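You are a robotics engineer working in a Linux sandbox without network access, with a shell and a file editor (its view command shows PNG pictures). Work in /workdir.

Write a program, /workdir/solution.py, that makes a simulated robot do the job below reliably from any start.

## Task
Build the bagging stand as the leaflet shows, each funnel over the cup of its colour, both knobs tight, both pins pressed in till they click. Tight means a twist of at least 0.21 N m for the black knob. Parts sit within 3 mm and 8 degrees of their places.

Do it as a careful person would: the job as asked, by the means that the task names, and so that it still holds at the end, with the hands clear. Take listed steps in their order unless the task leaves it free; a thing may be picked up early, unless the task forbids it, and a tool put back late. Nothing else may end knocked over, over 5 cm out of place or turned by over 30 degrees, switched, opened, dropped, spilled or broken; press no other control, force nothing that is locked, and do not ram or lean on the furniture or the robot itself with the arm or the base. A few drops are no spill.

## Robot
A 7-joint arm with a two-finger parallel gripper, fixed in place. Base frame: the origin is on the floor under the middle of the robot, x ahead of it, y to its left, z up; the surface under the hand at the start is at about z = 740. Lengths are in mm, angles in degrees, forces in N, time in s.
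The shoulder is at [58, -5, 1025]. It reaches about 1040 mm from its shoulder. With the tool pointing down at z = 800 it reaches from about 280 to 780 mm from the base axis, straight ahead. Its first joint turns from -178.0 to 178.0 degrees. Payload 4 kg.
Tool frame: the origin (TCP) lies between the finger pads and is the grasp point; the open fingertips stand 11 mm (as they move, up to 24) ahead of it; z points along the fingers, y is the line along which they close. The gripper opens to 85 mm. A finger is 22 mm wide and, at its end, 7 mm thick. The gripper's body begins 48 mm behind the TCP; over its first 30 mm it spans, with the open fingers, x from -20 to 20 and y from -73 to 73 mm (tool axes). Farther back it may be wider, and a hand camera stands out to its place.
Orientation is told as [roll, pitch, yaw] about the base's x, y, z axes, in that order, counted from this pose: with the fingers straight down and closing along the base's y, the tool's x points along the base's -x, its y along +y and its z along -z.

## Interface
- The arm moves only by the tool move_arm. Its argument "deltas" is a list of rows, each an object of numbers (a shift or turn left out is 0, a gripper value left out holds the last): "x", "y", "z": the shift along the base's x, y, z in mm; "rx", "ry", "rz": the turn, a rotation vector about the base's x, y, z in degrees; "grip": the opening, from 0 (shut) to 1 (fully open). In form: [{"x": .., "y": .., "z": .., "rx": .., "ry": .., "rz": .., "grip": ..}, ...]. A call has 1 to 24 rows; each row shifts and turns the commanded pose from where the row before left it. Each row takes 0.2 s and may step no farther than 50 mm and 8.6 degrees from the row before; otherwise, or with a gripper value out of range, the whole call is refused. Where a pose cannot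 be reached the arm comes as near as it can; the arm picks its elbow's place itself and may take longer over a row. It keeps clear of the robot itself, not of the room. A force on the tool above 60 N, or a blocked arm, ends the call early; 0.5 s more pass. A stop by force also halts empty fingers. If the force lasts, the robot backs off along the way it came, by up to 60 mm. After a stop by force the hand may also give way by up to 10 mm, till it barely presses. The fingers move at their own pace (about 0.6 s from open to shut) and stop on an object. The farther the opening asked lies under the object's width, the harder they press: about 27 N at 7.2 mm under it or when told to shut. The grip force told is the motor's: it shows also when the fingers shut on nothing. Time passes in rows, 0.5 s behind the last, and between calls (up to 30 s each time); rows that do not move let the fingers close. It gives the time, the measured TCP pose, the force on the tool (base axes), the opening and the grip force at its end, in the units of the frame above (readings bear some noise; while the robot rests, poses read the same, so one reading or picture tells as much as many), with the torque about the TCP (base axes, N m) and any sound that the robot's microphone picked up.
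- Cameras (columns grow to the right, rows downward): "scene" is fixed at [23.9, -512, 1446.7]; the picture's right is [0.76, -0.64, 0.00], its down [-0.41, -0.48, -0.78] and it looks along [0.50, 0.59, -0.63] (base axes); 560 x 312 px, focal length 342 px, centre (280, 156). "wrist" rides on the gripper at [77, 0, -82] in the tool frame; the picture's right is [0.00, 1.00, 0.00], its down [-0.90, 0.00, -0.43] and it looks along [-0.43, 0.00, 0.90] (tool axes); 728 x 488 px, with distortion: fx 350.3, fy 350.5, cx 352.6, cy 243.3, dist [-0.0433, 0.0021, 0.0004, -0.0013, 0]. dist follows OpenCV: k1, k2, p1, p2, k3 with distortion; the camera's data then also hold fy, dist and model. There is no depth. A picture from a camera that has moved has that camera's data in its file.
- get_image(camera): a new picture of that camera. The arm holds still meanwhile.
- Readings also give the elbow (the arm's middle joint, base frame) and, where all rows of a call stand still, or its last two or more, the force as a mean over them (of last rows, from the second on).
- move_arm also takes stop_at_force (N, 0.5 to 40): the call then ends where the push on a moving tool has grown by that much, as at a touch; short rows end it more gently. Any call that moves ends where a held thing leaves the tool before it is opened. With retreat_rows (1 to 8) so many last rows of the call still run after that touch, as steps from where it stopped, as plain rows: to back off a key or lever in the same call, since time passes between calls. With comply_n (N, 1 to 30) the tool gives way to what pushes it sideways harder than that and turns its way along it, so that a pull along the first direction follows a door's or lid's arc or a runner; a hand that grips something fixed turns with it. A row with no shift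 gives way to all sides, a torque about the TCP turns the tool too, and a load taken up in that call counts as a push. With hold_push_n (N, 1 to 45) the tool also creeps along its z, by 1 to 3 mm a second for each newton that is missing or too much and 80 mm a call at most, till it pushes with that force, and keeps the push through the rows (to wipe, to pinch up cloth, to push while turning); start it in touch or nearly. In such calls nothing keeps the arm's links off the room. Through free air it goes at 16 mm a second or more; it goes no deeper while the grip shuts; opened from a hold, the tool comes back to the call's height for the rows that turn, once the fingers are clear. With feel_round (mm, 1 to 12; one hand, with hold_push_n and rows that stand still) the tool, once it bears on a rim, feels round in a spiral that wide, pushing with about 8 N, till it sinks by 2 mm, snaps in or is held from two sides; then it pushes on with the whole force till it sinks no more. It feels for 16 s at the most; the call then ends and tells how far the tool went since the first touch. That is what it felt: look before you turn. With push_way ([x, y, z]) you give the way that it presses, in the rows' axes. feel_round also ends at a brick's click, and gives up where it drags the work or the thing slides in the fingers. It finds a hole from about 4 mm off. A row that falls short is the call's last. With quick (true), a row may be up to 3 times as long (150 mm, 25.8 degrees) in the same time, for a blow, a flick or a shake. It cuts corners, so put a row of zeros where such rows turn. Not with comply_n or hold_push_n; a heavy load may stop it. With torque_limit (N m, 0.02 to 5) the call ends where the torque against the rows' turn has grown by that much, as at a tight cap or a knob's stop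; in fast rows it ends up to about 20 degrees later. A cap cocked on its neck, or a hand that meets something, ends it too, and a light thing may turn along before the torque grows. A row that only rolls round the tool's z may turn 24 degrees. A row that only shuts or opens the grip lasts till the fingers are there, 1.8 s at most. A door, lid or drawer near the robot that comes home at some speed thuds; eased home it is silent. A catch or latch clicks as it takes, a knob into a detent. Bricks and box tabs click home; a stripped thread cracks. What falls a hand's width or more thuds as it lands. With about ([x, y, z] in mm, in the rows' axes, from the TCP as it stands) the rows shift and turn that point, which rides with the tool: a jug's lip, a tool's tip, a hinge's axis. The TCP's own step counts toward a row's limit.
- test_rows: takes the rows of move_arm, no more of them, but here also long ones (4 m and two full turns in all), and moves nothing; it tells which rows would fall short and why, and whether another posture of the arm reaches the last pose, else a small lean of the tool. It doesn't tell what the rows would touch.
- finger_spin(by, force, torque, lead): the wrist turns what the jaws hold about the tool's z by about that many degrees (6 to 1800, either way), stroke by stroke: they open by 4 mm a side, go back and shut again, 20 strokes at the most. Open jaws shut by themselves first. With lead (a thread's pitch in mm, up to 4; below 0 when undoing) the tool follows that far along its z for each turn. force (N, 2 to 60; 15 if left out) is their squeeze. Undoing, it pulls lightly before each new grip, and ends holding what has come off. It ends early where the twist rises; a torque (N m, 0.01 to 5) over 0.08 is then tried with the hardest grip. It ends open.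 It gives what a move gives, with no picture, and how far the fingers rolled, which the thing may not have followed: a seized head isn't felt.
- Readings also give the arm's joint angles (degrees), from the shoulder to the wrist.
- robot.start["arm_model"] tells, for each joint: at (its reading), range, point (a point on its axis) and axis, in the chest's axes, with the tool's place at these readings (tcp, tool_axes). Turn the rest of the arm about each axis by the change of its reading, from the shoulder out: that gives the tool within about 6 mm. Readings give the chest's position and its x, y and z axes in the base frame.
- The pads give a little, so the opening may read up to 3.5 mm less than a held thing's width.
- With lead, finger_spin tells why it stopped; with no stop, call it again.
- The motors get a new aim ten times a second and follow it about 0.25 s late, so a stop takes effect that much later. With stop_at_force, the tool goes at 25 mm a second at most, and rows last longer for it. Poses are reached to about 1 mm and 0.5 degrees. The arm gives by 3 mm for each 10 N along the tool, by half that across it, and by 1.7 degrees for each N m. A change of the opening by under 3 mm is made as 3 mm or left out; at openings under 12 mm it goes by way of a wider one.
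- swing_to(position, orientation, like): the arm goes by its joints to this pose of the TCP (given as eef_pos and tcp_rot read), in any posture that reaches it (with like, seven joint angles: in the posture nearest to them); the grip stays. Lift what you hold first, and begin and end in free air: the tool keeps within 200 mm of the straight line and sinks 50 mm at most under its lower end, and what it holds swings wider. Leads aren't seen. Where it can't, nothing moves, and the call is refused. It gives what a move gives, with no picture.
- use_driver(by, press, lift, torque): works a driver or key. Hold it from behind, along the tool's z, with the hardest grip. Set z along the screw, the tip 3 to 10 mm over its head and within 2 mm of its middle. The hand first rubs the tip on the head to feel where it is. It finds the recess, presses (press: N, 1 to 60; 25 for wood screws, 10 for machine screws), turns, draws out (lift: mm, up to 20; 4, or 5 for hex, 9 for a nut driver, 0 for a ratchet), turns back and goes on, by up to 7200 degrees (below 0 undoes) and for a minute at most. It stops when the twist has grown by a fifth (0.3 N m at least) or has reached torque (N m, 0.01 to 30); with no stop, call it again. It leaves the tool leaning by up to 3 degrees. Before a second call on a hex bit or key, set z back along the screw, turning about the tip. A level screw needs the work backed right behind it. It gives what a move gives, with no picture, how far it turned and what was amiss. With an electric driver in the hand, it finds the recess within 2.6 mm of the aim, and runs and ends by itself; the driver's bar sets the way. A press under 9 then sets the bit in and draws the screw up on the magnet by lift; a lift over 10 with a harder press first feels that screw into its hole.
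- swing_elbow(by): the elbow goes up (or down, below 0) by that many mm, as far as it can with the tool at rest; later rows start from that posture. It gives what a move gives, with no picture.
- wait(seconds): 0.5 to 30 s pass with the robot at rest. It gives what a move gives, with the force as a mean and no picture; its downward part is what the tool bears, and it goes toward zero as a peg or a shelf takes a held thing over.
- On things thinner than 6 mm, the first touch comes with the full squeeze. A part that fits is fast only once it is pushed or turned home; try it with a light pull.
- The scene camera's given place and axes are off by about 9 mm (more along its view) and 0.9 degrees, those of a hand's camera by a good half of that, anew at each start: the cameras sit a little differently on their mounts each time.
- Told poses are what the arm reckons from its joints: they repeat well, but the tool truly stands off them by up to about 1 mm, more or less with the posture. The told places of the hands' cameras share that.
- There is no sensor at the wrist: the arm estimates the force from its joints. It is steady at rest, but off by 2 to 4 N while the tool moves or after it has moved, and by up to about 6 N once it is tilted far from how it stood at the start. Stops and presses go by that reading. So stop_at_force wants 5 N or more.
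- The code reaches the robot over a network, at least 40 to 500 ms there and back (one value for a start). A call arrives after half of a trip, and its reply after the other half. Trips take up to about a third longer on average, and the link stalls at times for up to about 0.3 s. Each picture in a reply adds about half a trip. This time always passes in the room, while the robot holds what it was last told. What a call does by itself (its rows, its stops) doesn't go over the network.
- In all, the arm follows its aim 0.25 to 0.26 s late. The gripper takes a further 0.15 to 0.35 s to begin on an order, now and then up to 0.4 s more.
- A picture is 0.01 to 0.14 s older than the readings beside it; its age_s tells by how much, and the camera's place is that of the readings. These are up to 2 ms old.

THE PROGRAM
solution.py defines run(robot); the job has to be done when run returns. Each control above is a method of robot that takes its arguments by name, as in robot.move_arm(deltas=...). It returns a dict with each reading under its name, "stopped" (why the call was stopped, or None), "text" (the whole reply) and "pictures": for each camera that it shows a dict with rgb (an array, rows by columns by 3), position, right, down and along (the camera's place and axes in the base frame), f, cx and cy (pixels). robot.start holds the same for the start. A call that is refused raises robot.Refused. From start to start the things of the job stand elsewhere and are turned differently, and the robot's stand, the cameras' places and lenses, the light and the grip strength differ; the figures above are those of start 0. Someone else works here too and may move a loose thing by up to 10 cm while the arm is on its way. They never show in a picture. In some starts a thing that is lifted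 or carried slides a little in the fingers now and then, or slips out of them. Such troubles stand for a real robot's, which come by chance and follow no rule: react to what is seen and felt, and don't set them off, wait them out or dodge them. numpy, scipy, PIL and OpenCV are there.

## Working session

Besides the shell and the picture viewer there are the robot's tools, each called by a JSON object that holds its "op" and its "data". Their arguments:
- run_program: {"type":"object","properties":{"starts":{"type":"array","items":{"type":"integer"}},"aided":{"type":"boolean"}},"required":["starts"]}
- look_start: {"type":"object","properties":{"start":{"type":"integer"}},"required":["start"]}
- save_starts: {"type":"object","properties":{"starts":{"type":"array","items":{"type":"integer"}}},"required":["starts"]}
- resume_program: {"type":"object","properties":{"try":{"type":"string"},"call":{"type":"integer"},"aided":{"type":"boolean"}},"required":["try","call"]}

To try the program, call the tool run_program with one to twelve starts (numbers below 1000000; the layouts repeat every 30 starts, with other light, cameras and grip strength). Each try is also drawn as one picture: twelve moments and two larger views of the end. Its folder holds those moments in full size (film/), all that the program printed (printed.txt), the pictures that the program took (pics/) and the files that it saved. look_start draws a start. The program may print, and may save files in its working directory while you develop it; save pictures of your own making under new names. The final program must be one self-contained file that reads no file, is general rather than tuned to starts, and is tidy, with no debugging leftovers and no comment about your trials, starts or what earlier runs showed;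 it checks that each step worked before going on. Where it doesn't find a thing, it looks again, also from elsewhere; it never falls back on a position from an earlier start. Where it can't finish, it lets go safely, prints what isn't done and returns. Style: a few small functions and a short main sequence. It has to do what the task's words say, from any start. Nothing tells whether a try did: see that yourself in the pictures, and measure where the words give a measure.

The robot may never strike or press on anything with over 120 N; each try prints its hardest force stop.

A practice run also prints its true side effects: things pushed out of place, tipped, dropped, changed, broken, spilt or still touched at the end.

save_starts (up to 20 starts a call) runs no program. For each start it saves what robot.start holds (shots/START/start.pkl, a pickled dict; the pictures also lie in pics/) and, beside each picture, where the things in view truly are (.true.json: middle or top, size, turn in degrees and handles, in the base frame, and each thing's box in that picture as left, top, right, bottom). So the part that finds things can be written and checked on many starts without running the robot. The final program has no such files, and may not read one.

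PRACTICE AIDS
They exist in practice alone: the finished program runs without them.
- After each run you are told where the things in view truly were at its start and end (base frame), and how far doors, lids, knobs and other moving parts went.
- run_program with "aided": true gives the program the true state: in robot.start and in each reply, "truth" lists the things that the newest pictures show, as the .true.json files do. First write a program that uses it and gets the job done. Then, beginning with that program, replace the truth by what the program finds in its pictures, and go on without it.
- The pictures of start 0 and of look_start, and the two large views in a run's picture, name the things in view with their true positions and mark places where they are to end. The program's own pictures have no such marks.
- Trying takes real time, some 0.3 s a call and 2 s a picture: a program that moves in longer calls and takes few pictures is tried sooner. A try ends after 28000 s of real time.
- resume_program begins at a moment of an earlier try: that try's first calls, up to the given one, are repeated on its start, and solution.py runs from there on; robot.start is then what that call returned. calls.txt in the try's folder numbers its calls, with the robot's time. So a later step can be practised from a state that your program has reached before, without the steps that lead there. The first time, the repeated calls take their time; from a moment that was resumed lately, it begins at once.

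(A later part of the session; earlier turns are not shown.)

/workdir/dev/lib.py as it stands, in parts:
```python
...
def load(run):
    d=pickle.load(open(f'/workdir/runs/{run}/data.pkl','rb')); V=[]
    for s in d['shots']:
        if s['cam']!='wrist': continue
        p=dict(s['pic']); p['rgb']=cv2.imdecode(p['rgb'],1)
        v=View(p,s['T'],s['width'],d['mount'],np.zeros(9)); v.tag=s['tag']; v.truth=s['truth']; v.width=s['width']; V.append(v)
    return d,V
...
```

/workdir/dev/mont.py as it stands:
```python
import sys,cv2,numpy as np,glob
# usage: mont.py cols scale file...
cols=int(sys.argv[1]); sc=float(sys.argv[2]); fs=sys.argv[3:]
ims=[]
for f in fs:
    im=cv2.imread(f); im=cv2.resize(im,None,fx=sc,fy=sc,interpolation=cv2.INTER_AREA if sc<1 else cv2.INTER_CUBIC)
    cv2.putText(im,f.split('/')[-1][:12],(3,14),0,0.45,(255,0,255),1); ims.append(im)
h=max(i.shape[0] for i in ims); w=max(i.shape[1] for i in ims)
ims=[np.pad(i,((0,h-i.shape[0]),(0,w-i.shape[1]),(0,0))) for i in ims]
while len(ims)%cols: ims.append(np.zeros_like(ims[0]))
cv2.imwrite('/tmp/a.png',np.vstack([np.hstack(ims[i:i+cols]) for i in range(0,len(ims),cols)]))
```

```bash
cd /workdir
ls runs/028_start134 runs/028_start134/film; cat dev/lib.py; cat dev/mock.py; cat dev/show.py; cat dev/ed.py
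```

```text
runs/028_start134:
calls.txt
film
film.png
log.txt
pics
printed.txt
shots.pkl
solution.py
state2.pkl

runs/028_start134/film:
00_0s.png
01_12s.png
02_25s.png
03_37s.png
04_47s.png
05_87s.png
06_94s.png
07_108s.png
08_122s.png
09_138s.png
10_156s.png
11_168s.png
import glob as _g
for _f in sorted(_g.glob('/workdir/dev/src/*.py')): exec(compile(open(_f).read(),_f,'exec'))
np.set_printoptions(precision=2,suppress=True,linewidth=200)
DATA=['009_start%d'%s for s in (61,62,63,64,66,68,70,74,76,77,78,84)]
def load(run):
    d=pickle.load(open(f'/workdir/runs/{run}/data.pkl','rb')); V=[]
    for s in d['shots']:
        if s['cam']!='wrist': continue
        p=dict(s['pic']); p['rgb']=cv2.imdecode(p['rgb'],1)
        v=View(p,s['T'],s['width'],d['mount'],np.zeros(9)); v.tag=s['tag']; v.truth=s['truth']; v.width=s['width']; V.append(v)
    return d,V
def overlay(v,things,others=(),sc=2,around=None,size=110,col=(255,0,255)):
    im=cv2.resize(v.rgb[...,::-1],None,fx=sc,fy=sc,interpolation=cv2.INTER_CUBIC)
    if things:
      for u in (v.project(visible_edges(v,things,others)[:,:3])+.5)*sc-.5:
        cv2.circle(im,tuple(np.round(u*16).astype(int)),14,col,-1,cv2.LINE_AA,4)
    if around is not None:
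        c=(v.project(np.array(around))*sc); return cv2.getRectSubPix(im,(int(size*sc),int(size*sc)),tuple(map(float,c)))
    return im
def grid(ims,cols,f='/tmp/a.png'):
    h=max(i.shape[0] for i in ims); w=max(i.shape[1] for i in ims)
    ims=[np.pad(i,((0,h-i.shape[0]),(0,w-i.shape[1]),(0,0))) for i in ims]
    while len(ims)%cols: ims.append(np.zeros_like(ims[0]))
    cv2.imwrite(f,np.vstack([np.hstack(ims[i:i+cols]) for i in range(0,len(ims),cols)]))
def truth_of(V):
    out=[]
    for v in V:
        for t in v.truth or []:
            if not any(t['name']==o['name'] and norm(np.subtract(t['centre'],o['centre']))<4 for o in out): out.append(t)
    return out
def ortho(v,B,z,x0,x1,y0,y1,sc):
    Xg,Yg=np.meshgrid(np.arange(x0,x1,1/sc),np.arange(y1,y0,-1/sc))
    return cv2.remap(v.rgb,v.project(apply(B,np.stack([Xg,Yg,Xg*0+z],-1))).astype(np.float32),None,cv2.INTER_CUBIC)[...,::-1].copy()
def calibrated(run,tags=('survey','cal','over')):
    d,V=load(run)
    B,C=calibrate([v for v in V if v.tag in tags],pose((6,-5,0))@pickle.load(open('/tmp/cal0.pkl','rb'))[DATA.index(run)][0])
    for v in V: v.correct(C)
    return d,V,B,C
def quick(i):
    d,V=load(DATA[i]); B,C=pickle.load(open('/workdir/dev/cal.pkl','rb'))[i]
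    for v in V: v.correct(C)
    return d,V,B,C
import json
def state(run,n):
    d=pickle.load(open(f'/workdir/runs/{run}/state{n}.pkl','rb')); parts={p.name:p for p in KIT+STORED}
    return d,Bench(d['board'],d['leaflet'],{k:replace(parts[k],pose=p,score=s,checked=c) for k,(p,s,c) in d['parts'].items()})
def pics(run):
    """call number -> picture file"""
    looks=[int(l.split()[0][1:]) for l in open(f'/workdir/runs/{run}/log.txt') if l.rstrip().endswith(' look')]
    files=sorted(_g.glob(f'/workdir/runs/{run}/pics/*_wrist.png'))
    return dict(zip(looks[::-1],files[::-1]))
def view_of(run,call,d,width=85):
    f=pics(run)[call]; p=json.load(open(f[:-4]+'.json')); p['rgb']=cv2.imread(f)[...,::-1].copy()
    return View(p,*pickle.load(open(f'/workdir/runs/{run}/shots.pkl','rb'))[call],d['mount'],d['correction'])
exec(open('/workdir/dev/chain.py').read().split("if __name__")[0])
class Mock:
    class Refused(Exception): pass
    def __init__(s,d):
        s.tool=pose((450,100,1050),TOOL_DOWN); s.q=posture(s.tool)[0]; s.w=85; s.n=0; s.sw=0
        c=s.tool@d['mount']; s.start=dict(s.rep(),pictures=dict(wrist=dict(position=c[:3,3],right=c[:3,0],down=c[:3,1],along=c[:3,2])))
    def rep(s): return {'eef_pos':s.tool[:3,3],'tcp_rot':Rotation.from_matrix(s.tool[:3,:3]@TOOL_DOWN).as_euler('xyz',True),'grip_width':s.w,'joint angles':s.q,'wrist_force':[0,0,0],'time_s':0}
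    def move_arm(s,deltas,**k):
        assert 1<=len(deltas)<=24
        for r in deltas:
            v=np.array([r[a] for a in('x','y','z','rx','ry','rz')]); assert norm(v[:3])<=50 and norm(v[3:])<=24.01
            s.tool=pose(s.tool[:3,3]+v[:3],turn(v[3:])@s.tool[:3,:3]); s.w=r.get('grip',s.w/85)*85; s.n+=1
        q=posture(within_reach(s.tool))[0]; s.q=q
        if np.random.rand()<.3: s.q=wrap(q*(1,1,1,1,1,-1,1)+(0,0,0,0,180,0,180))
        return s.rep()
    def swing_to(s,position,orientation,like): s.q=np.array(like); s.tool=tool_at(s.q); s.sw+=1; return s.rep()
for run in sys.argv[1:]:
    d,bench=state(run,0); r=Mock(d); arm=Arm(r); t0=time.time()
    for part,seat in leaflet_steps(COLOURS):
        for _ in range(3):
            p=bench.parts[part.name]=settled(bench.parts[part.name],bench); plan,direct=plan_part(p,bench.board@seat,bench); t=time.time(); n=r.n
            try:
                travel(arm,within_reach(drawn_back(45)(plan.pick)),bench.obstacles(),plan.opening)
                arm.go(plan.pick); arm.grip(plan.grasp.width); arm.held=bench.parts.pop(p.name).moved(inv(arm.tool)); arm.span=plan.grasp.width; arm.go(raised(25)(plan.pick))
                travel(arm,raised(KINDS[p.shape].entry+10 if direct else 25)(plan.place),bench.obstacles())
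                arm.go(raised(0 if direct else -3)(plan.place)); let_go(arm,bench,max(45,KINDS[p.shape].entry+10))
            except Trouble as e: print(part.name,e); arm.held=None; bench.parts[p.name]=replace(p,pose=bench.board@seat); break
            if time.time()-t>4: print(part.name,'slow',round(time.time()-t))
            if direct: break
    print(run,'rows',r.n,'swings',r.sw,round(time.time()-t0),'s',[l[-9:] for l in LOG if l.startswith('straighten')]); LOG.clear()
import sys,re
run,pat,b,a=sys.argv[1],sys.argv[2],int(sys.argv[3]),int(sys.argv[4]); mx=int(sys.argv[5]) if len(sys.argv)>5 else 99
L=[l.rstrip() for l in open(f'/workdir/runs/{run}/log.txt') if not l.rstrip().endswith('look') and not l.startswith(('swung','board'))]
last=-1
for i in [i for i,l in enumerate(L) if re.search(pat,l)][:mx]:
    if i-b>last+1: print('..')
    for l in L[max(i-b,last+1):i+a+1]:
        l=re.sub(r'(\d)\.\d{3,}',r'\1',l); l=re.sub(r'\.(?=[ \]])','',l); l=re.sub(r' +',' ',l)
        if l.startswith('#') and 'F' not in sys.argv: l=re.sub(r'(\] \[.*?\]) \[.*?\]',r'\1',l,count=1)
        print(l[:135])
    last=max(last,i+a)
def sub(p,a,b,n=1):
    s=open(p).read(); assert s.count(a)>=1,(p,a); open(p,'w').write(s.replace(a,b) if n==0 else s.replace(a,b,n))
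def cut(p,a,b,new):
    s=open(p).read(); i=s.index(a); j=s.index(b,i) if b else len(s); open(p,'w').write(s[:i]+new+s[j:])
G,MO,FI,F,A,P,B,W,M=['/workdir/dev/src/%s.py'%n for n in ('10_geometry','20_models','30_fit','40_find','50_arm','60_plan','70_bench','80_work','90_main')]
```

```bash
cd /workdir; cat dev/src/10_geometry.py dev/src/20_models.py dev/src/30_fit.py
```

```text
"""Builds the bagging stand of the leaflet. Lengths are in mm, angles in degrees."""
import itertools
from contextlib import suppress
from dataclasses import dataclass, field, replace
from functools import cached_property, lru_cache

import cv2
import numpy as np
from numpy.linalg import inv, norm
from scipy import ndimage
from scipy.spatial.transform import Rotation
# dbg-begin
import os, pickle, time, traceback
np.set_printoptions(precision=2, suppress=True, linewidth=200)
LOG, SHOTS = [], {}
def log(*a): LOG.append(" ".join(f"{x:.2f}" if isinstance(x, (float, np.floating)) else str(x) for x in a))
# dbg-end

# ---------------------------------------------------------------- geometry

X, Y, Z = np.eye(3)
TOOL_DOWN = np.diag([-1.0, 1.0, -1.0])


def unit(v):
    return v / (norm(v, axis=-1, keepdims=True) + 1e-12)


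def wrap(angle):
    return (angle + 180) % 360 - 180


def turn(rotation_vector):
    return cv2.Rodrigues(np.radians(np.array(rotation_vector, float)))[0]


def turn_of(rotation):
    return Rotation.from_matrix(rotation).as_rotvec(degrees=True)


def angle_between(a, b):
    return np.degrees(np.arctan2(norm(np.cross(a, b)), np.dot(a, b)))


def turn_onto(a, b):
    """The shortest rotation that takes direction a to direction b."""
    axis = np.cross(a, b)
    if norm(axis) < 1e-9:
        axis = np.cross(a, X if abs(a[0]) < 0.9 else Y)
    return turn(unit(axis) * angle_between(a, b))


def pose(place=(0, 0, 0), rotation=np.eye(3)):
    matrix = np.eye(4)
    matrix[:3, :3], matrix[:3, 3] = rotation, place
    return matrix


def nudge(six):
    return pose(six[:3], turn(six[3:]))


def apply(frame, points):
    return np.asarray(points, float) @ frame[:3, :3].T + frame[:3, 3]


def apply_to_edges(frame, edges):
    return np.c_[apply(frame, edges[:, :3]), edges[:, 3:] @ frame[:3, :3].T]


def ring(radius, height, count):
    """Points on a level circle and their tangents."""
    angles = (np.arange(count) + 0.5) * 2 * np.pi / count
    out = np.c_[np.cos(angles), np.sin(angles), np.zeros(count)]
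    return np.c_[radius * out + height * Z, -out[:, 1], out[:, 0], out[:, 2]]


def stroke(a, b, spacing):
    """Points on a straight edge and their tangents."""
    count = int(np.clip(norm(b - a) / spacing, 1, 24))
    share = (np.arange(count)[:, None] + 0.5) / count
    return np.c_[a + share * (b - a), np.tile(unit(b - a), (count, 1))]


class Lathe:
    """A solid of revolution about z, from the (radius, height) corners of its section."""
    CELL = 0.1

    def __init__(self, *section):
        self.section = np.array(section, float)
        radius, height = self.section.max(0)
        self.section[:, 1] -= height / 2
        self.half = np.array([radius, radius, height / 2])
        self.span = self.half[1:] + 4
        solid = np.zeros((int(2 * self.span[1] / self.CELL) + 2, int(self.span[0] / self.CELL) + 2), np.uint8)
        cv2.fillPoly(solid, [np.round((self.section + [0, self.span[1]]) / self.CELL).astype(np.int32)], 1)
        self.table = self.CELL * (ndimage.distance_transform_edt(1 - solid) - ndimage.distance_transform_edt(solid))
        rings = [ring(r, z, int(np.clip(2.2 * r, 10, 48))) for r, z in self.section if r > 0]
        self.rims = np.vstack(rings)
        self.hull = self.rims[:, :3]

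    def distance(self, points):
        r, z = np.hypot(points[..., 0], points[..., 1]), points[..., 2]
        r_in, z_in = np.minimum(r, self.span[0]), np.clip(z, -self.span[1], self.span[1])
        near = self.table[((z_in + self.span[1]) / self.CELL + 0.5).astype(int), (r_in / self.CELL + 0.5).astype(int)]
        return near + np.hypot(r - r_in, z - z_in)

    def edges(self, eye):
        """Its rims, and the lines where its flanks turn away from the eye."""
        found = [self.rims]
        for (r1, z1), (r2, z2) in zip(self.section, self.section[1:]):
            if z2 - z1 > 3:
                cosine = (r1 + (r2 - r1) / (z2 - z1) * (eye[2] - z1)) / (np.hypot(*eye[:2]) + 1e-9)
                for side in (-1, 1) if abs(cosine) < 1 else ():
                    angle = np.arctan2(eye[1], eye[0]) + side * np.arccos(cosine)
                    out = np.array([np.cos(angle), np.sin(angle), 0])
                    found.append(stroke(r1 * out + z1 * Z, r2 * out + z2 * Z, 2.5))
        return np.vstack(found)


class Block:
    """A box about the origin, with (x, y, radius) bores along z."""

    def __init__(self, size, bores=(), lines=()):
        self.half, self.bores = np.array(size) / 2, bores
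        self.hull = np.array(list(itertools.product((-1, 1), repeat=3))) * self.half
        pairs = [(a, b) for a, b in itertools.combinations(self.hull, 2) if np.count_nonzero(a - b) == 1]
        rims = [stroke(np.array(a, float), np.array(b, float), 2.5) for a, b in [*pairs, *lines]]
        for (x, y, radius), side in itertools.product(bores, (-1, 1)):
            rims.append(ring(radius, side * self.half[2], int(np.clip(2.2 * radius, 16, 32))) + [x, y, 0, 0, 0, 0])
        self.rims = np.vstack(rims)

    def distance(self, points):
        over = abs(points) - self.half
        gap = norm(np.maximum(over, 0), axis=-1) + np.minimum(over.max(-1), 0)
        for x, y, radius in self.bores:
            gap = np.maximum(gap, radius - np.hypot(points[..., 0] - x, points[..., 1] - y))
        return gap

    def edges(self, eye):
        return self.rims


@dataclass(eq=False)
class Thing:
    name: str
    shape: object
    pose: np.ndarray
    colour: str = ""
    score: float = 0.0
    checked: bool = False   # whether its pose is known well enough to take it
    hints: tuple = ()       # poses in which it may well be found

    @property
    def place(self):
        return self.pose[:3, 3]

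    @property
    def corners(self):
        return apply(self.pose, self.shape.hull)

    @cached_property
    def bounds(self):
        return self.corners.min(0), self.corners.max(0)

    def moved(self, frame):
        return replace(self, pose=frame @ self.pose)

    def local(self, points):
        return (points - self.place) @ self.pose[:3, :3]

    def distance(self, points):
        return self.shape.distance(self.local(points))

    def hides(self, points, eye):
        """Which of the points lie behind this thing, seen from the eye."""
        start = self.local(points)
        way = self.local(eye) - start
        cuts = (np.array([-1, 1])[:, None, None] * self.shape.half - start) / (way + 1e-9)
        enter, leave = np.maximum(cuts.min(0).max(1), 0), np.minimum(cuts.max(0).min(1), 1)
        hidden = leave > enter
        if hidden.any():
            along = np.linspace(enter[hidden], leave[hidden], 32)[..., None]
            hidden[hidden] = (self.shape.distance(start[hidden] + along * way[hidden]) < -0.25).any(0)
        return hidden


def box(name, low, high, bores=()):
    low, high = np.array(low, float), np.array(high, float)
    middle = (low + high) / 2
    return Thing(name, Block(abs(high - low), [(x - middle[0], y - middle[1], r) for x, y, r in bores]), pose(middle))


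def standing(name, shape, x, y, z):
    return Thing(name, shape, pose((x, y, z + shape.half[2])))


# ---------------------------------------------------------------- the kit and the hand
# The board's frame lies on the table under the board's middle: x to the robot's right, y away from it.

TABLE_Z = 740
BOARD_TOP, BASE_TOP, ROD_TOP = 9, 25, 123
ROW_Y, SEAT_X, ROD_X = 97, (-72, 0, 72), (-124, 124)
PIN_X, PIN_Y = -60, (27, -5)

CUP = Lathe((0, 0), (20.5, 0), (20.5, 52), (18.5, 52), (18.5, 2), (0, 2))
FUNNEL = Lathe((10.7, 0), (12, 0), (13, 2), (13, 20), (18, 20), (18, 23), (14, 23), (28, 46), (28, 60),
               (25.7, 60), (25.7, 46), (10.7, 23))
TUBE = Lathe((4.7, 0), (9, 0), (9, 70), (4.7, 70))
WASHER = Lathe((4.7, 0), (11, 0), (11, 8), (4.7, 8))
KNOB = Lathe((4.3, 0), (9, 0), (9, 6), (14.8, 6), (14.8, 18), (4.3, 18))
PIN = Lathe((0, 0), (3, 0), (3, 48), (1, 52), (0, 52))
ROD = Lathe((0, 0), (4, 0), (4, ROD_TOP - BASE_TOP - 1.5), (2.8, ROD_TOP - BASE_TOP), (0, ROD_TOP - BASE_TOP))
BRIDGE = Block((276, 48, 8), [(x, 0, 13.7) for x in SEAT_X] + [(x, 0, 4.7) for x in ROD_X])
PAD = Block((150, 56, 11), [(-60, y, 3.8) for y in (-16, 16)], [((-45, -28, 5.5), (-45, 28, 5.5))])
KEEPER = Block((54, 18, 12), [(x, 0, 3.8) for x in (-16, 16)])

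TABLE = box("table", (-2000, -2000, -100), (2000, 2000, 0))
BOARD = box("board", (-370, -160, 0), (370, 160, BOARD_TOP))
BASE = box("base", (-142, -27, BOARD_TOP), (142, 137, BASE_TOP),
           [(x, ROW_Y, 21.3) for x in SEAT_X] + [(PIN_X, y, 3.2) for y in PIN_Y])
RODS = [standing("rod", ROD, x, ROW_Y, BASE_TOP) for x in ROD_X]
RACKS = [box("rack", (-322, -90, BOARD_TOP), (-278, 150, 31), [(-300, y, 13.7) for y in (-60, 30, 120)]),
         box("rack", (-233, -90, BOARD_TOP), (-177, 150, 17), [(-205, y, 21.3) for y in (-60, 30, 120)]),
         box("rack", (275, 120, BOARD_TOP), (345, 140, 24.5), [(x, 130, 3.8) for x in (288, 332)])]
PEGS = [standing("peg", Lathe((0, 0), (radius, 0), (radius, height), (0, height)), x, y, BOARD_TOP)
        for radius, height, places in ((3.8, 20, [(190, 130), (245, 130)]), (3.8, 4, [(190, 70), (245, 70)]),
                                       (3.6, 6, [(310, 75), (310, 13)]), (2.7, 6, [(220, 6), (220, -26)]))
        for x, y in places]
CLEATS = ([box("cleat", (x - 5, -130, BOARD_TOP), (x + 5, -70, 21)) for x in (-36, 36)]
          + [box("cleat", (x - 5, -143, BOARD_TOP), (x + 5, -77, 17)) for x in (210, 300)]
          + [box("cleat", (x - 4, -104, BOARD_TOP), (x + 4, -96, 27)) for x in ROD_X]
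          + [box("rack", (-233, -90, BOARD_TOP), (-177, 150, 11))])
LANDMARKS = [BOARD, BASE, *RODS, *RACKS, *PEGS]
NEXT_BENCH = [box("neighbour", (450, 20, 0), (900, 330, 35)), box("neighbour", (450, 280, 0), (900, 500, 270))]

# The leaflet's frame lies on the table under the middle of its lower edge; the sheet leans back from there.
LEAFLET_SLOPE = pose((0, 0, 2), turn(62 * X))
LEAFLET_GRID = ([((x, -140, 1), (x, 126, 1)) for x in (-203, -101.5, 0, 101.5, 203)]
                + [((-203, y, 1), (203, y, 1)) for y in (-140, -51, 37)])
LEAFLET = Thing("leaflet", Block((420, 297, 2), lines=LEAFLET_GRID), LEAFLET_SLOPE @ pose((0, 148.5, -1)))
BEHIND_LEAFLET = Thing("leaflet", Block((420, 297, 200)), LEAFLET_SLOPE @ pose((0, 148.5, -102)))
FUNNELS_ON_LEAFLET = [apply(LEAFLET_SLOPE, ring(5, 0, 12)[:, :3] + (x, 62, 0)) for x in (127, 150, 173)]


CAMERA_AT = (77, 0, -82)
# The edges that the open fingers show to the hand camera, in the tool's frame.
FINGER_EDGES = np.vstack([stroke(np.multiply(a, (1, side, 1)), np.multiply(b, (1, side, 1)), 1.5) for side in (-1, 1)
                          for a, b in (((-11.2, 42.5, -19), (-11.2, 42.5, 7)), ((-7, 42.5, 11), (7, 42.5, 11)),
                                       ((11, 44.5, 11), (11, 48.5, 11)), ((11, 43.5, -21), (11, 43.5, 8)),
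                                       ((11, 48.6, -13), (11, 48.6, 9)))])


def fingertip(width):
    """How far the fingertips stand ahead of the TCP at this opening."""
    return np.sqrt(57.5 ** 2 - (width / 2 - 5.5) ** 2) - 33


def link(a, b, breadth):
    """A finger link between two joints in the tool's y-z plane."""
    a, b = np.array([0, *a]), np.array([0, *b])
    along = unit(b - a)
    return Thing("hand", Block((breadth, 12, norm(b - a) + 10)), pose((a + b) / 2, np.c_[X, np.cross(along, X), along]))


@lru_cache(maxsize=None)
def hand(width):
    """The gripper, its cameras and the wrist as boxes in the tool's frame."""
    face, tip = width / 2, fingertip(width)
    knuckle = (min(62.5, 56 + 0.14 * width), -63.5 - 0.27 * width)
    finger = [box("pad", (-11, face, tip - 37.5), (11, face + 7.5, tip)),
              box("hand", (-10, face + 7, tip - 42), (10, face + 13.5, tip - 6)),
              link((face + 7.5, tip - 44.5), (face + 25.5, tip - 51), 28),
              link((face + 7.5, tip - 44.5), (13, -77.5), 39),
              link((face + 25.5, tip - 51), knuckle, 36),
              link((30.6, -83.5), knuckle, 28)]
    body = [box("hand", (-18, -28, -80), (18, 28, -48)),
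            box("hand", (-20, -42, -105), (20, 42, -70)),
            box("hand", (-56, -17, -122), (-30, 17, -82)),
            box("hand", (30, -47, -172), (82, 47, -132)),
            box("camera", (60, -18, -128), (102, 18, -82)),
            Thing("hand", Lathe((0, 0), (46, 0), (46, 160), (39, 200), (39, 255), (0, 255)), pose((0, 0, -227)))]
    return finger + [part.moved(pose(rotation=turn(180 * Z))) for part in finger] + body


# ---------------------------------------------------------------- fitting shapes to pictures

class View:
    """A picture of the hand camera, with the pose of the hand that took it."""

    def __init__(self, picture, tool, width, mount, correction):
        self.picture, self.rgb, self.tool, self.mount = picture, picture["rgb"], tool, mount
        self.smooth = cv2.GaussianBlur(self.rgb.astype(np.float32), (0, 0), 0.6)
        self.lens = picture.get("dist", np.zeros(5))
        self.hand = [part.moved(self.tool) for part in hand(round(width)) if part.place[2] > -65]
        self.correct(correction)

    def correct(self, correction):
        """Takes in how the camera differs from its data: shift, turn, focal length (per cent) and centre."""
        picture = self.picture
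        self.camera = self.tool @ self.mount @ nudge(correction[:6])
        self.focal = np.array([picture["f"], picture.get("fy", picture["f"])]) * (1 + correction[6] / 100)
        self.centre = np.array([picture["cx"], picture["cy"]]) + correction[7:]

    @property
    def eye(self):
        return self.camera[:3, 3]

    def project(self, points):
        """The pixels of points of the base frame; those out of the lens's field go far off."""
        seen = (points - self.eye) @ self.camera[:3, :3]
        depth = np.maximum(seen[..., 2], 1)
        x, y = np.clip(seen[..., 0] / depth, -1.7, 1.7), np.clip(seen[..., 1] / depth, -1.7, 1.7)
        k1, k2, p1, p2 = self.lens[:4]
        r2 = x * x + y * y
        gain = 1 + k1 * r2 + k2 * r2 * r2 + 2 * (p1 * y + p2 * x)
        return np.stack([x * gain + p2 * r2, y * gain + p1 * r2], -1) * self.focal + self.centre

    def frames(self, pixels, margin=3):
        return ((pixels > margin) & (pixels < np.array(self.rgb.shape[1::-1]) - 1 - margin)).all(-1)


def camera_pose(picture):
    axes = np.c_[picture["right"], picture["down"], picture["along"]]
    return pose(picture["position"], Rotation.from_matrix(axes).as_matrix())


def sample(image, pixels):
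    return cv2.remap(image, pixels.astype(np.float32), None, cv2.INTER_LINEAR)


def visible_edges(view, things, others):
    """The edge points of the things that nothing hides, with their tangents."""
    edges = np.vstack([apply_to_edges(thing.pose, thing.shape.edges(thing.local(view.eye))) for thing in things])
    edges = edges[view.frames(view.project(edges[:, :3]))]
    if len(edges):
        sights = unit(edges[:, :3] - view.eye)
        for thing in [*things, *others, *view.hand]:
            way, size = thing.place - view.eye, norm(thing.shape.half)
            if len(edges) and (sights @ way).max() ** 2 > way @ way - size ** 2:
                shown = ~thing.hides(edges[:, :3], view.eye)
                edges, sights = edges[shown], sights[shown]
    return edges


def match_edges(view, edges, reach):
    """For each edge point: the way across the edge, the pixels to the picture's edge, and its clarity."""
    pixels = view.project(edges[:, :3])
    along = unit(view.project(edges[:, :3] + 0.05 * edges[:, 3:]) - pixels)
    across = along[:, ::-1] * [-1, 1]
    steps = np.arange(-reach - 1, reach + 1.1, 0.5)
    lines = pixels[:, None] + steps[:, None] * across[:, None]
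    colours = sum(sample(view.smooth, lines + side * along[:, None]) for side in (-1, 0, 1)) / 3
    slope = norm(colours[:, 2:] - colours[:, :-2], axis=2)
    before, peak, after = slope[:, :-2], slope[:, 1:-1], slope[:, 2:]
    contrast = peak / (colours[:, 2:-2].mean(2) + 40)
    merit = ((peak >= before) & (peak > after)) * np.sqrt(contrast) * np.exp(-(steps[2:-2] / reach) ** 2)
    best = np.arange(len(edges)), merit.argmax(1)
    offset = steps[2:-2][best[1]] + 0.25 * (before - after)[best] / np.minimum((before + after - 2 * peak)[best], -1e-6)
    clarity = np.clip((contrast[best] - 0.02) / 0.05, 0, 1) * (merit[best] > 0)
    return across, np.clip(offset, -reach - 1, reach + 1), clarity


def twist_rows(points, gradients, frame):
    """How much small shifts and turns of a frame move its points along the gradients."""
    points, gradients = (points - frame[:3, 3]) @ frame[:3, :3], gradients @ frame[:3, :3]
    return np.c_[gradients, np.radians(np.cross(points, gradients))]


def edge_equations(view, edges, reach, frame):
    """Rows for a move of the frame (six) and a correction of the camera (nine), then the offset to meet and its weight."""
    across, offset, clarity = match_edges(view, edges, reach)
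    seen = (edges[:, :3] - view.eye) @ view.camera[:3, :3]
    sideways = across * view.focal / seen[:, 2:]
    outward = (sideways * seen[:, :2]).sum(1)
    gradients = np.c_[sideways, -outward / seen[:, 2]] @ view.camera[:3, :3].T
    return np.c_[twist_rows(edges[:, :3], gradients, frame), -twist_rows(edges[:, :3], gradients, view.camera),
                 outward / 100, across, offset, clarity]


def robust_step(rows, offsets, clarity, reach, spread, strayed):
    """Least squares that heeds no outliers, with a pull back to where the fit began."""
    pull, step = 0.5 / np.square(spread), np.zeros(len(spread))
    for _ in range(4):
        weighted = rows.T * clarity / (1 + ((offsets - rows @ step) / (0.3 * reach)) ** 2)
        step = np.linalg.solve(weighted @ rows + np.diag(pull), weighted @ offsets - pull * strayed)
    return step


def fit(views, things, frame, spread, reaches, others=()):
    """Moves the frame that carries the things till their edges meet the pictures'. Gives it and a score (0 to 1)."""
    strayed, score = np.zeros(6), 0.0
    for reach in reaches:
        placed = [thing.moved(frame) for thing in things]
        seen = [(view, visible_edges(view, placed, others)) for view in views]
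        rows = [edge_equations(view, edges, reach, frame) for view, edges in seen if len(edges)]
        if sum(map(len, rows)) < 8:
            return frame, 0.0
        rows = np.vstack(rows)
        step = robust_step(rows[:, :6], rows[:, -2], rows[:, -1], reach, spread, strayed)
        frame, strayed = frame @ nudge(step), strayed + step
        score = np.mean(rows[:, -1] * np.exp(-0.5 * (rows[:, -2] - rows[:, :6] @ step) ** 2 / 0.7 ** 2))
    return frame, score


def refit(thing, views, others, spread=(5, 5, 5, 15, 15, 15), reaches=(5, 4, 3, 2, 2)):
    found, score = fit(views, [replace(thing, pose=np.eye(4))], thing.pose, spread, reaches, others)
    return replace(thing, pose=found, score=score)


def shift_by_fingers(views):
    """The camera's shift that lays the open fingers' edges on the mean of the views, where all else is blurred."""
    view, mean = views[0], np.mean([view.smooth.mean(2) for view in views], 0)
    strength = cv2.GaussianBlur(np.sqrt(np.hypot(*np.gradient(np.log(mean + 20)))), (0, 0), 1)
    steps = np.arange(-15, 15.1, 0.5)
    shifts = np.stack(np.meshgrid(steps, steps, 2 * steps[::2]), -1).reshape(len(steps), -1, 3)
    points = apply(view.tool, FINGER_EDGES[::3, :3])
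    scores = [sample(strength, view.project(points - (row @ view.camera[:3, :3].T)[:, None])).sum(1) for row in shifts]
    return shifts.reshape(-1, 3)[np.argmax(scores)]


def calibrate(views, board):
    """Fits the board's pose and the camera's correction together, on the board's edges and the fingers'."""
    spread = [30, 30, 1.5, 0.001, 0.001, 5] + [5, 5, 5, 0.5, 0.5, 0.5, 1, 3, 3]
    strayed = np.r_[np.zeros(6), shift_by_fingers(views), np.zeros(6)]
    for reach in (14, 10, 8, 6, 4, 3, 2, 2, 2):
        rows, placed = [], [thing.moved(board) for thing in LANDMARKS]
        for view in views:
            view.correct(strayed[6:])
            edges, fingers = visible_edges(view, placed, []), apply_to_edges(view.tool, FINGER_EDGES)
            rows += [edge_equations(view, edges, reach, board)] if len(edges) else []
            rows += [edge_equations(view, fingers, 3, board) * (np.arange(17) >= 6)]
        rows = np.vstack(rows)
        step = robust_step(rows[:, :-2], rows[:, -2], rows[:, -1], reach, spread, strayed)
        board, strayed = board @ nudge(step[:6]), strayed + step
    sc = rows[:, -1] * np.exp(-rows[:, -2] ** 2); log("cal scores", sc[rows[:, 0] != 0].mean(), sc[rows[:, 0] == 0].mean())  # dbg
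    return board, strayed[6:]
```

View /workdir/runs/028_start134/film/10_156s.png

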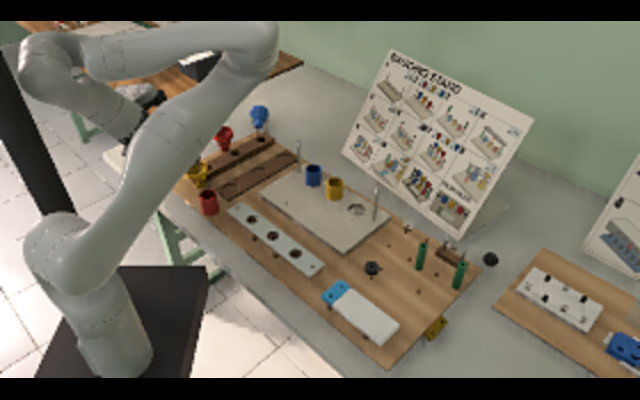

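```bash
cd /workdir; cat dev/src/40_find.py
```

```text
# ---------------------------------------------------------------- finding things

def neutral_colours(view):
    """The picture as hue, saturation and brightness, with its grey surfaces made neutral and 1 bright."""
    pixels = view.smooth[::4, ::4].reshape(-1, 3)
    grey = pixels[(pixels.min(1) > 0.68 * pixels.max(1)) & (pixels.min(1) > 80)]
    return cv2.cvtColor(view.smooth / np.median(np.r_[grey, [[160] * 3]], 0).astype(np.float32), cv2.COLOR_RGB2HSV)


def disc(radius, inner=0):
    radii = np.hypot(*np.mgrid[-int(radius):int(radius) + 1, -int(radius):int(radius) + 1])
    return ((radii >= inner) & (radii <= radius)).astype(np.uint8)


def washer_mask(saturation, brightness, scale):
    """A white washer may look like the table; what marks it is a dark spot in a pale ring (scale: pixels per mm)."""
    shade, face = cv2.GaussianBlur(np.log(brightness + 0.1), (0, 0), scale), disc(8.2 * scale, 6.8 * scale)
    around = cv2.erode(shade, face)
    spots = (around - shade) * (around > -0.75) * (cv2.filter2D(saturation, -1, face / face.sum()) < 0.22)
    middles = (spots == cv2.dilate(spots, disc(16 * scale))) * np.clip((spots - 0.04) / 0.12, 0, 1)
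    return cv2.dilate(middles, disc(11 * scale))


@lru_cache(maxsize=24)
def colour_masks(view):
    hue, saturation, brightness = np.moveaxis(neutral_colours(view), 2, 0)

    def tinted(middle, spread, least):
        return (abs(wrap(hue - middle)) < spread) & (saturation > least)

    fingers = np.zeros(hue.shape, np.uint8)
    for part in view.hand:
        cv2.fillConvexPoly(fingers, cv2.convexHull(view.project(part.corners).astype(np.int32)), 1)
    masks = dict(red=tinted(-4, 19, 0.48), yellow=tinted(50, 14, 0.48), blue=tinted(228, 24, 0.28),
                 green=tinted(138, 40, 0.2), wood=tinted(28, 12, 0.17), glare=view.smooth.min(2) > 250,
                 black=np.clip((0.62 - brightness) / 0.2, 0, 1) * (saturation < 0.35),
                 white=washer_mask(saturation, brightness, view.focal[0] / (view.eye[2] - TABLE_Z - BOARD_TOP)))
    free = 1 - cv2.dilate(fingers, np.ones((11, 11)))
    return {colour: (255.0 * mask * free).astype(np.uint8) for colour, mask in dict(masks, free=1).items()}


def colour_at(view, colour, points):
    """Whether the picture shows the colour at these points of the base frame."""
    pixels = view.project(points).astype(np.float32)
    flat = np.pad(pixels.reshape(-1, 2), ((0, -(pixels.size // 2) % 1024), (0, 0))).reshape(-1, 1024, 2)
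    return sample(colour_masks(view)[colour], flat).ravel()[:pixels.size // 2].reshape(pixels.shape[:-1]) / 255


def find_board(views):
    """Matches the outline of the board's bare wood with the views. Gives its pose and how well it matches."""
    cell = 5
    x, y = np.meshgrid(np.arange(-300, 1200, cell), np.arange(-800, 1000, cell))
    ground = np.stack([x, y, np.full(x.shape, TABLE_Z + BOARD_TOP)], -1)
    votes = sum(2 * colour_at(view, "wood", ground) - colour_at(view, "free", ground) for view in views)
    around = np.stack([*np.meshgrid(*[np.arange(-450, 451, cell)] * 2), np.full((181, 181), 15)], -1)
    best = (0, None)
    for yaw in range(0, 360, 3):
        points = around @ turn(yaw * Z)
        outside = BOARD.distance(points - 10 * Z)
        wood = (outside < 0) & (BASE.distance(points) > 0)
        pattern = (2.0 * wood - (outside < 35)).astype(np.float32)
        match = cv2.filter2D(np.clip(votes, -1, 1), -1, pattern, borderType=cv2.BORDER_CONSTANT) / abs(pattern).sum()
        if match.max() > best[0]:
            best = (match.max(), pose(ground.reshape(-1, 3)[match.argmax()] - BOARD_TOP * Z, turn(yaw * Z)))
    return best[1], best[0]


def slants(image):
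    """An image's edges, all about equally strong, as vectors at twice the angle of their normals."""
    dx, dy = [cv2.Sobel(image, -1, *order, scale=1 / 8) for order in ((1, 0), (0, 1))]
    slant = np.dstack([(dx * dx - dy * dy).sum(2), 2 * (dx * dy).sum(2)])
    return slant / (norm(slant, axis=2, keepdims=True) + 20)


def slants_along(tangents):
    x, y = tangents[:, 0], tangents[:, 1]
    return np.c_[y * y - x * x, -2 * x * y]


def slide_search(views, thing, frame, ranges):
    """Slides the frame that carries a thing over x, y and yaw ranges, to where its edges show best."""
    shifts = np.array([(x, y, 0) for x in ranges[0] for y in ranges[1]], float)
    scores = np.zeros((len(ranges[2]), len(shifts)))
    for view in views:
        edges = thing.shape.edges(thing.moved(frame).local(view.eye))
        edges = edges[np.linspace(0, len(edges) - 1, 150).astype(int)]
        slant = cv2.GaussianBlur(slants(view.smooth) * (colour_masks(view)["free"][..., None] > 0), (0, 0), 2)
        for row, yaw in zip(scores, ranges[2]):
            placed = frame @ pose(rotation=turn(yaw * Z)) @ thing.pose
            points = apply(placed, edges[:, :3])
            wanted = slants_along(unit(view.project(apply(placed, edges[:, :3] + edges[:, 3:])) - view.project(points)))
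            row += (sample(slant, view.project(points + (shifts @ frame[:3, :3].T)[:, None])) * wanted).sum((1, 2))
    yaw, shift = np.unravel_index(scores.argmax(), scores.shape)
    start = frame @ pose(shifts[shift], turn(ranges[2][yaw] * Z))
    return fit(views, [thing], start, (8, 8, 1, 0.1, 0.1, 4), (6, 4, 3, 2, 2))


def find_leaflet(views, board):
    ranges = np.arange(-120, 121, 4), np.arange(-50, 51, 3), np.arange(-12, 12.1, 1)
    return slide_search(views, LEAFLET, board @ pose((0, 215, 0)), ranges)


def read_colour_order(views, leaflet):
    """The funnels' colours from left to right in the leaflet's picture from above."""
    def shown(order):
        return sum(colour_at(view, colour, apply(leaflet, spot)).sum()
                   for view in views for colour, spot in zip(order, FUNNELS_ON_LEAFLET))
    return max(itertools.permutations(("blue", "yellow", "red")), key=shown)


@lru_cache(maxsize=None)
def attitudes(shape):
    """The ways in which a part may be turned as it lies about."""
    if isinstance(shape, Block):
        return [turn(yaw * Z) @ turn(pitch * Y) @ turn(roll * X)
                for yaw in range(0, 180, 12) for pitch in (0, -18, 18) for roll in (0, -25, 25, 90)]
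    if shape is WASHER:
        return [np.eye(3)] + [turn(yaw * Z) @ turn(42 * Y) for yaw in range(0, 360, 45)]
    tilts = (0, 18, 36, 54, 72, 90) + (() if shape in (TUBE, PIN) else (110, 135, 180))
    return [turn(yaw * Z) @ turn(tilt * Y) for tilt in tilts
            for yaw in np.linspace(0, 360, 1 + int(23 * np.sin(np.radians(tilt))), endpoint=False)]


def masking(colour):
    """What may show in place of this colour where a thing of it is."""
    return {"red", "yellow", "blue", "green", "glare" if colour == "yellow" else colour} - {colour}


class Space:
    """A grid of points in the board's frame; tells how well each agrees with a colour in the views."""
    CELL = 3

    def __init__(self, views, board, low, high, blockers):
        self.views, self.board, self.low, self.high, self.blockers = views, board, low, high, blockers
        axes = [np.arange(a, b, self.CELL, dtype=np.float32) for a, b in zip(low, high)]
        layers = np.stack(np.meshgrid(*axes, indexing="ij"), -1)
        self.points = np.array([apply(board, layer).astype(np.float32) for layer in layers])
        self.pixels = [np.array([view.project(layer.reshape(-1, 3)).round().astype(np.int16) for layer in self.points])
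                       for view in views]

    @lru_cache(maxsize=1)
    def agreement(self, colour):
        hits = sum(cv2.remap(colour_masks(view)[colour], pixels, None, cv2.INTER_NEAREST) / np.float32(255)
                   for view, pixels in zip(self.views, self.pixels))
        hits = hits.reshape(self.points.shape[:3])
        likely = hits > 1
        points, seen = self.points[likely], 0.3
        for view in self.views if len(points) else ():
            hidden = np.any([thing.hides(points, view.eye) for thing in self.blockers], 0)
            hit = colour_at(view, colour, points)
            others = sum(colour_at(view, other, points) for other in masking(colour))
            hits[likely] -= hit * hidden
            seen = seen + np.maximum(colour_at(view, "free", points) - 0.7 * others, hit) * ~hidden
        hits[likely] /= seen
        return hits * likely

    def spots(self, shape, colour, known):
        """The cells where the middle of such a part may be: in that colour, near a support, and on no other part."""
        core = ndimage.uniform_filter(self.agreement(colour), max(3, int(1.2 * shape.half.min() / self.CELL) | 1))
        cells = np.argwhere(core > 0.4)
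        points = self.points[tuple(cells.T)]
        gaps = np.array([thing.distance(points) for thing in known])
        free = (gaps > 0.5 * shape.half.min()).all(0)
        free &= gaps[[thing.name != "leaflet" for thing in known]].min(0) < shape.half.max() + 6
        for thing in known:
            level = abs(thing.local(points * (1, 1, 0) + thing.place * Z))
            free &= (level > thing.shape.half + 0.7 * shape.half.min()).any(1) | (thing.colour != colour)
        return cells[free][np.argsort(-core[tuple(cells[free].T)])[:5000]]

    def guesses(self, shape, colour, known):
        """For each spot of that colour, the poses that keep most of the shape inside it."""
        cells = self.spots(shape, colour, known)
        skin = shape.rims[np.linspace(0, len(shape.rims) - 1, 70).astype(int), :3]
        skin = np.r_[skin * (1 - 1.5 / shape.half), skin[::3] * (0.8, 0.8, 0.3)]
        padded, turns = np.pad(self.agreement(colour), 16), attitudes(shape)
        strides = np.array(padded.strides) // padded.itemsize
        cover = np.array([padded.ravel()[((cells + 16) @ strides)[:, None]
                                         + np.round(skin @ way.T / self.CELL).astype(int) @ strides].mean(1)
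                          for way in turns])
        while cover.size and cover.max() > 0.3:
            apart = norm((cells - cells[cover.max(0).argmax()])[:, :2], axis=1) * self.CELL
            near = apart < 4 + 0.7 * shape.half.max()
            local, cells_near = cover[:, near], cells[near]
            ranked = sorted({0, *np.argsort(-local.max(1))[:8]})
            yield [pose(self.points[tuple(cells_near[local[k].argmax()])], self.board[:3, :3] @ turns[k]) for k in ranked]
            cover, cells = cover[:, ~near], cells[~near]


def unexplained(view, known):
    """A mask of the picture without the hand and without the edges of known things."""
    mask = colour_masks(view)["free"].copy()
    for thing in known:
        edges = apply_to_edges(thing.pose, thing.shape.edges(thing.local(view.eye)))
        edges = edges[view.frames(view.project(edges[:, :3]), -30) & ~thing.hides(edges[:, :3], view.eye)]
        ends = edges[:, None, :3] + edges[:, None, 3:] * [[-1], [1]] * max(2, thing.shape.half.max() / 24)
        cv2.polylines(mask, view.project(ends).round().astype(np.int32), False, 0, 5)
    return mask


def outline_guesses(space, shape, known):
    """For a part without a colour of its own: the poses, lying flat, in which its outline shows best."""
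    flat, cell = (turn(90 * Y), 1.5) if shape is PIN else (np.eye(3), 2.5)
    outline = apply_to_edges(pose(rotation=flat), shape.edges(1000 * flat[2]))
    outline, reach = outline[outline[:, 2] > -0.5], int(norm(shape.half) / cell) + 2
    grid = np.stack(np.meshgrid(*[np.arange(a, b, cell) for a, b in zip(space.low[:2], space.high[:2])], 0), -1)[:, :, 0]
    masks, found = [unexplained(view, known) for view in space.views], []
    for middle in np.array([0, BOARD_TOP, BASE_TOP]) + shape.half.min():
        ground, slant, seen = apply(space.board, grid + (middle + outline[:, 2].min()) * Z), 0, 0.7
        for view, mask in zip(space.views, masks):
            pixels = view.project(ground)
            slant = slant + slants(sample(view.smooth, pixels)) * (sample(mask, pixels) > 250)[..., None]
            seen = seen + (sample(colour_masks(view)["free"], pixels) > 250)[..., None]
        slant = cv2.GaussianBlur(slant / seen, (0, 0), 0.8)
        for yaw in np.arange(0, 360 if shape is PAD else 180, 200 / reach):
            edges, pattern = apply_to_edges(pose(rotation=turn(yaw * Z)), outline), np.zeros((2 * reach + 1,) * 2 + (2,))
            np.add.at(pattern, tuple((edges[:, 1::-1] / cell + reach).round().astype(int).T), slants_along(edges[:, 3:]))
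            match = sum(cv2.filter2D(slant[..., k], -1, pattern[..., k]) for k in (0, 1))
            peaks = np.flatnonzero(match == cv2.dilate(match, np.ones((15, 15))))
            found += [(match.flat[k], space.board @ pose(grid.reshape(-1, 3)[k] + middle * Z, turn(yaw * Z) @ flat))
                      for k in peaks[np.argsort(-match.flat[peaks])[:8]]]
    poses = [guess for _, guess in sorted(found, key=lambda option: -option[0])]
    while poses:
        near = [norm((guess - poses[0])[:2, 3]) < 15 for guess in poses]
        yield list(itertools.compress(poses, near))[:4]
        poses = list(itertools.compress(poses, np.logical_not(near)))


def colour_share(thing, views, others):
    """How much of a thing shows in its colour."""
    points, hits, seen = apply(thing.pose, thing.shape.rims[:, :3] * (1 - 1.5 / thing.shape.half)), 0, 10
    for view in views:
        shown = ~np.any([other.hides(points, view.eye) for other in others], 0)
        masked = sum(colour_at(view, other, points) for other in masking(thing.colour))
        hit = colour_at(view, thing.colour, points)
        hits += hit @ shown
        seen += np.maximum(colour_at(view, "free", points) - 0.7 * masked, hit) @ (0.4 + 0.6 * shown)
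    return hits / seen


def gap_under(thing, others):
    return min(other.distance(apply(thing.pose, thing.shape.rims[:, :3])).min() for other in others)


def evidence(thing, views, others):
    """How much of the pictures a fitted thing explains: edges that show count for it, the others against it."""
    likely = 0.8 if thing.pose[2, 2] < -0.5 else 1
    return likely * (thing.score - 0.25) * sum(len(visible_edges(view, [thing], others)) for view in views)


def flipped(part):
    return replace(part, pose=part.pose @ pose(rotation=turn(180 * X)))


def mouth_first(cup, views):
    """The cup with its z out of its mouth: the end whose inside looks darker than its rim."""
    def hollowness(end):
        rings = apply(end.pose, [ring(radius, CUP.half[2], 24)[:, :3] for radius in (19.5, 16)])
        facing = [view for view in views if angle_between(view.eye - rings[0].mean(0), end.pose[:3, 2]) < 68
                  and colour_at(view, "free", rings).mean() > 0.8]
        shades = [np.log(sample(view.smooth, view.project(rings)).max(2) + 10) for view in facing]
        log("hollow", [round(float(np.median(rim - inside)), 2) for rim, inside in shades]) if 50 < tilt_of(end) < 130 and end.score > .5 else 0  # dbg
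        return sum(np.median(rim - inside) - 0.28 for rim, inside in shades)

    return max((cup, flipped(cup)), key=hollowness)


def best_fit(part, guesses, views, others):
    """Fits the part from each guess, then tries the best one end for end, higher and lower."""
    def best_of(starts, reaches):
        tries = [refit(replace(part, pose=start), views, others, reaches=reaches) for start in starts]
        return max(tries, key=lambda thing: evidence(thing, views, others))

    close = any(norm(view.eye - guesses[0][:3, 3]) < 280 for view in views)
    best = best_of(guesses, (9, 7, 5, 4, 3) if close else (5, 4, 3))
    lifts = 0, 5, -5, -np.clip(gap_under(best, others), -12, 12)
    best = best_of([pose(lift * Z) @ end.pose for lift in lifts for end in (best, flipped(best))], (4, 3, 2, 2))
    return mouth_first(best, views) if part.shape is CUP else best


def standing_out(thing, views, others):
    """How sure it is that a thing's edges are its own: enough show, round no bare wood, and a pin's end with it."""
    shown = min(sum(len(visible_edges(view, [thing], others)) for view in views) / 110, 1)
    if thing.shape is not PIN:
        inside = apply(thing.pose, thing.shape.rims[:, :3] * 0.8)
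        return shown * (1 - sum(colour_at(view, "wood", inside).mean() for view in views) / max(len(views), 1))
    beyond = [replace(thing, pose=thing.pose @ pose(end * PIN.half * Z)) for end in (-2, 2)]
    running_on = max(refit(copy, views, [], [0.3] * 6, [2]).score for copy in beyond)
    return shown * np.clip(1.5 - 1.5 * running_on / (thing.score + 0.01), 0, 1)


def find_part(space, part, known):
    """The best match for a part among the spots with its colour or outline that no known thing takes up, or None."""
    if part.colour:
        spots, likeness = space.guesses(part.shape, part.colour, known), colour_share
    else:
        spots, likeness = itertools.chain(([hint] for hint in part.hints), outline_guesses(space, part.shape, known)), standing_out
    found = []
    for guesses in itertools.islice(spots, 10):
        spot = guesses[0][:3, 3]
        views = [view for view in space.views if colour_at(view, "free", spot[None])[0] > 0.5]
        others = [thing for thing in known if thing.distance(spot) < 90 + part.shape.half.max()]
        best = best_fit(part, guesses + [hint for hint in part.hints if norm(hint[:3, 3] - spot) < 25], views, others)
        resting = np.exp(-(max(abs(gap_under(best, others)) - (7 if part.shape is PAD else 4), 0) / 6) ** 2)
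        found.append(replace(best, score=best.score * resting * likeness(best, views, others) * (len(views) > 1)))
        if found[-1].score > 0.62:
            break
    return max(found, key=lambda thing: thing.score, default=None)
```

```bash
cd /workdir; python - <<'E'
import json,glob,cv2,numpy as np
for s in (0,2,14,18,10,7):
    f=f'shots/{s}/pics/000_scene.json'
    fs=glob.glob(f'shots/{s}/pics/*scene.json')+glob.glob(f'shots/{s}/*scene.json')
    d=json.load(open([x for x in fs if 'true' not in x][0])); print(s,{k:np.round(d[k],2).tolist() for k in('position','along')})
E
ls shots/14 shots/14/pics; ls runs/028_start134/pics | head -3; python dev/mont.py 3 1 shots/{0,2,14,18,10,7}/pics/*scene.png
```

```text
0 {'position': [23.9, -512.0, 1446.7], 'along': [0.5, 0.59, -0.63]}
2 {'position': [646.1, -327.1, 1567.5], 'along': [-0.18, 0.66, -0.73]}
14 {'position': [551.5, -437.8, 1429.6], 'along': [-0.16, 0.77, -0.62]}
18 {'position': [-574.2, 471.9, 1456.1], 'along': [0.81, 0.03, -0.59]}
10 {'position': [-470.9, 516.5, 1998.3], 'along': [0.58, -0.11, -0.8]}
7 {'position': [-339.4, 942.7, 1414.7], 'along': [0.59, -0.52, -0.61]}
shots/14:
pics
start.pkl

shots/14/pics:
000_scene.json
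000_scene.png
000_scene.true.json
000_wrist.json
000_wrist.png
000_wrist.true.json
081_wrist.json
081_wrist.png
```

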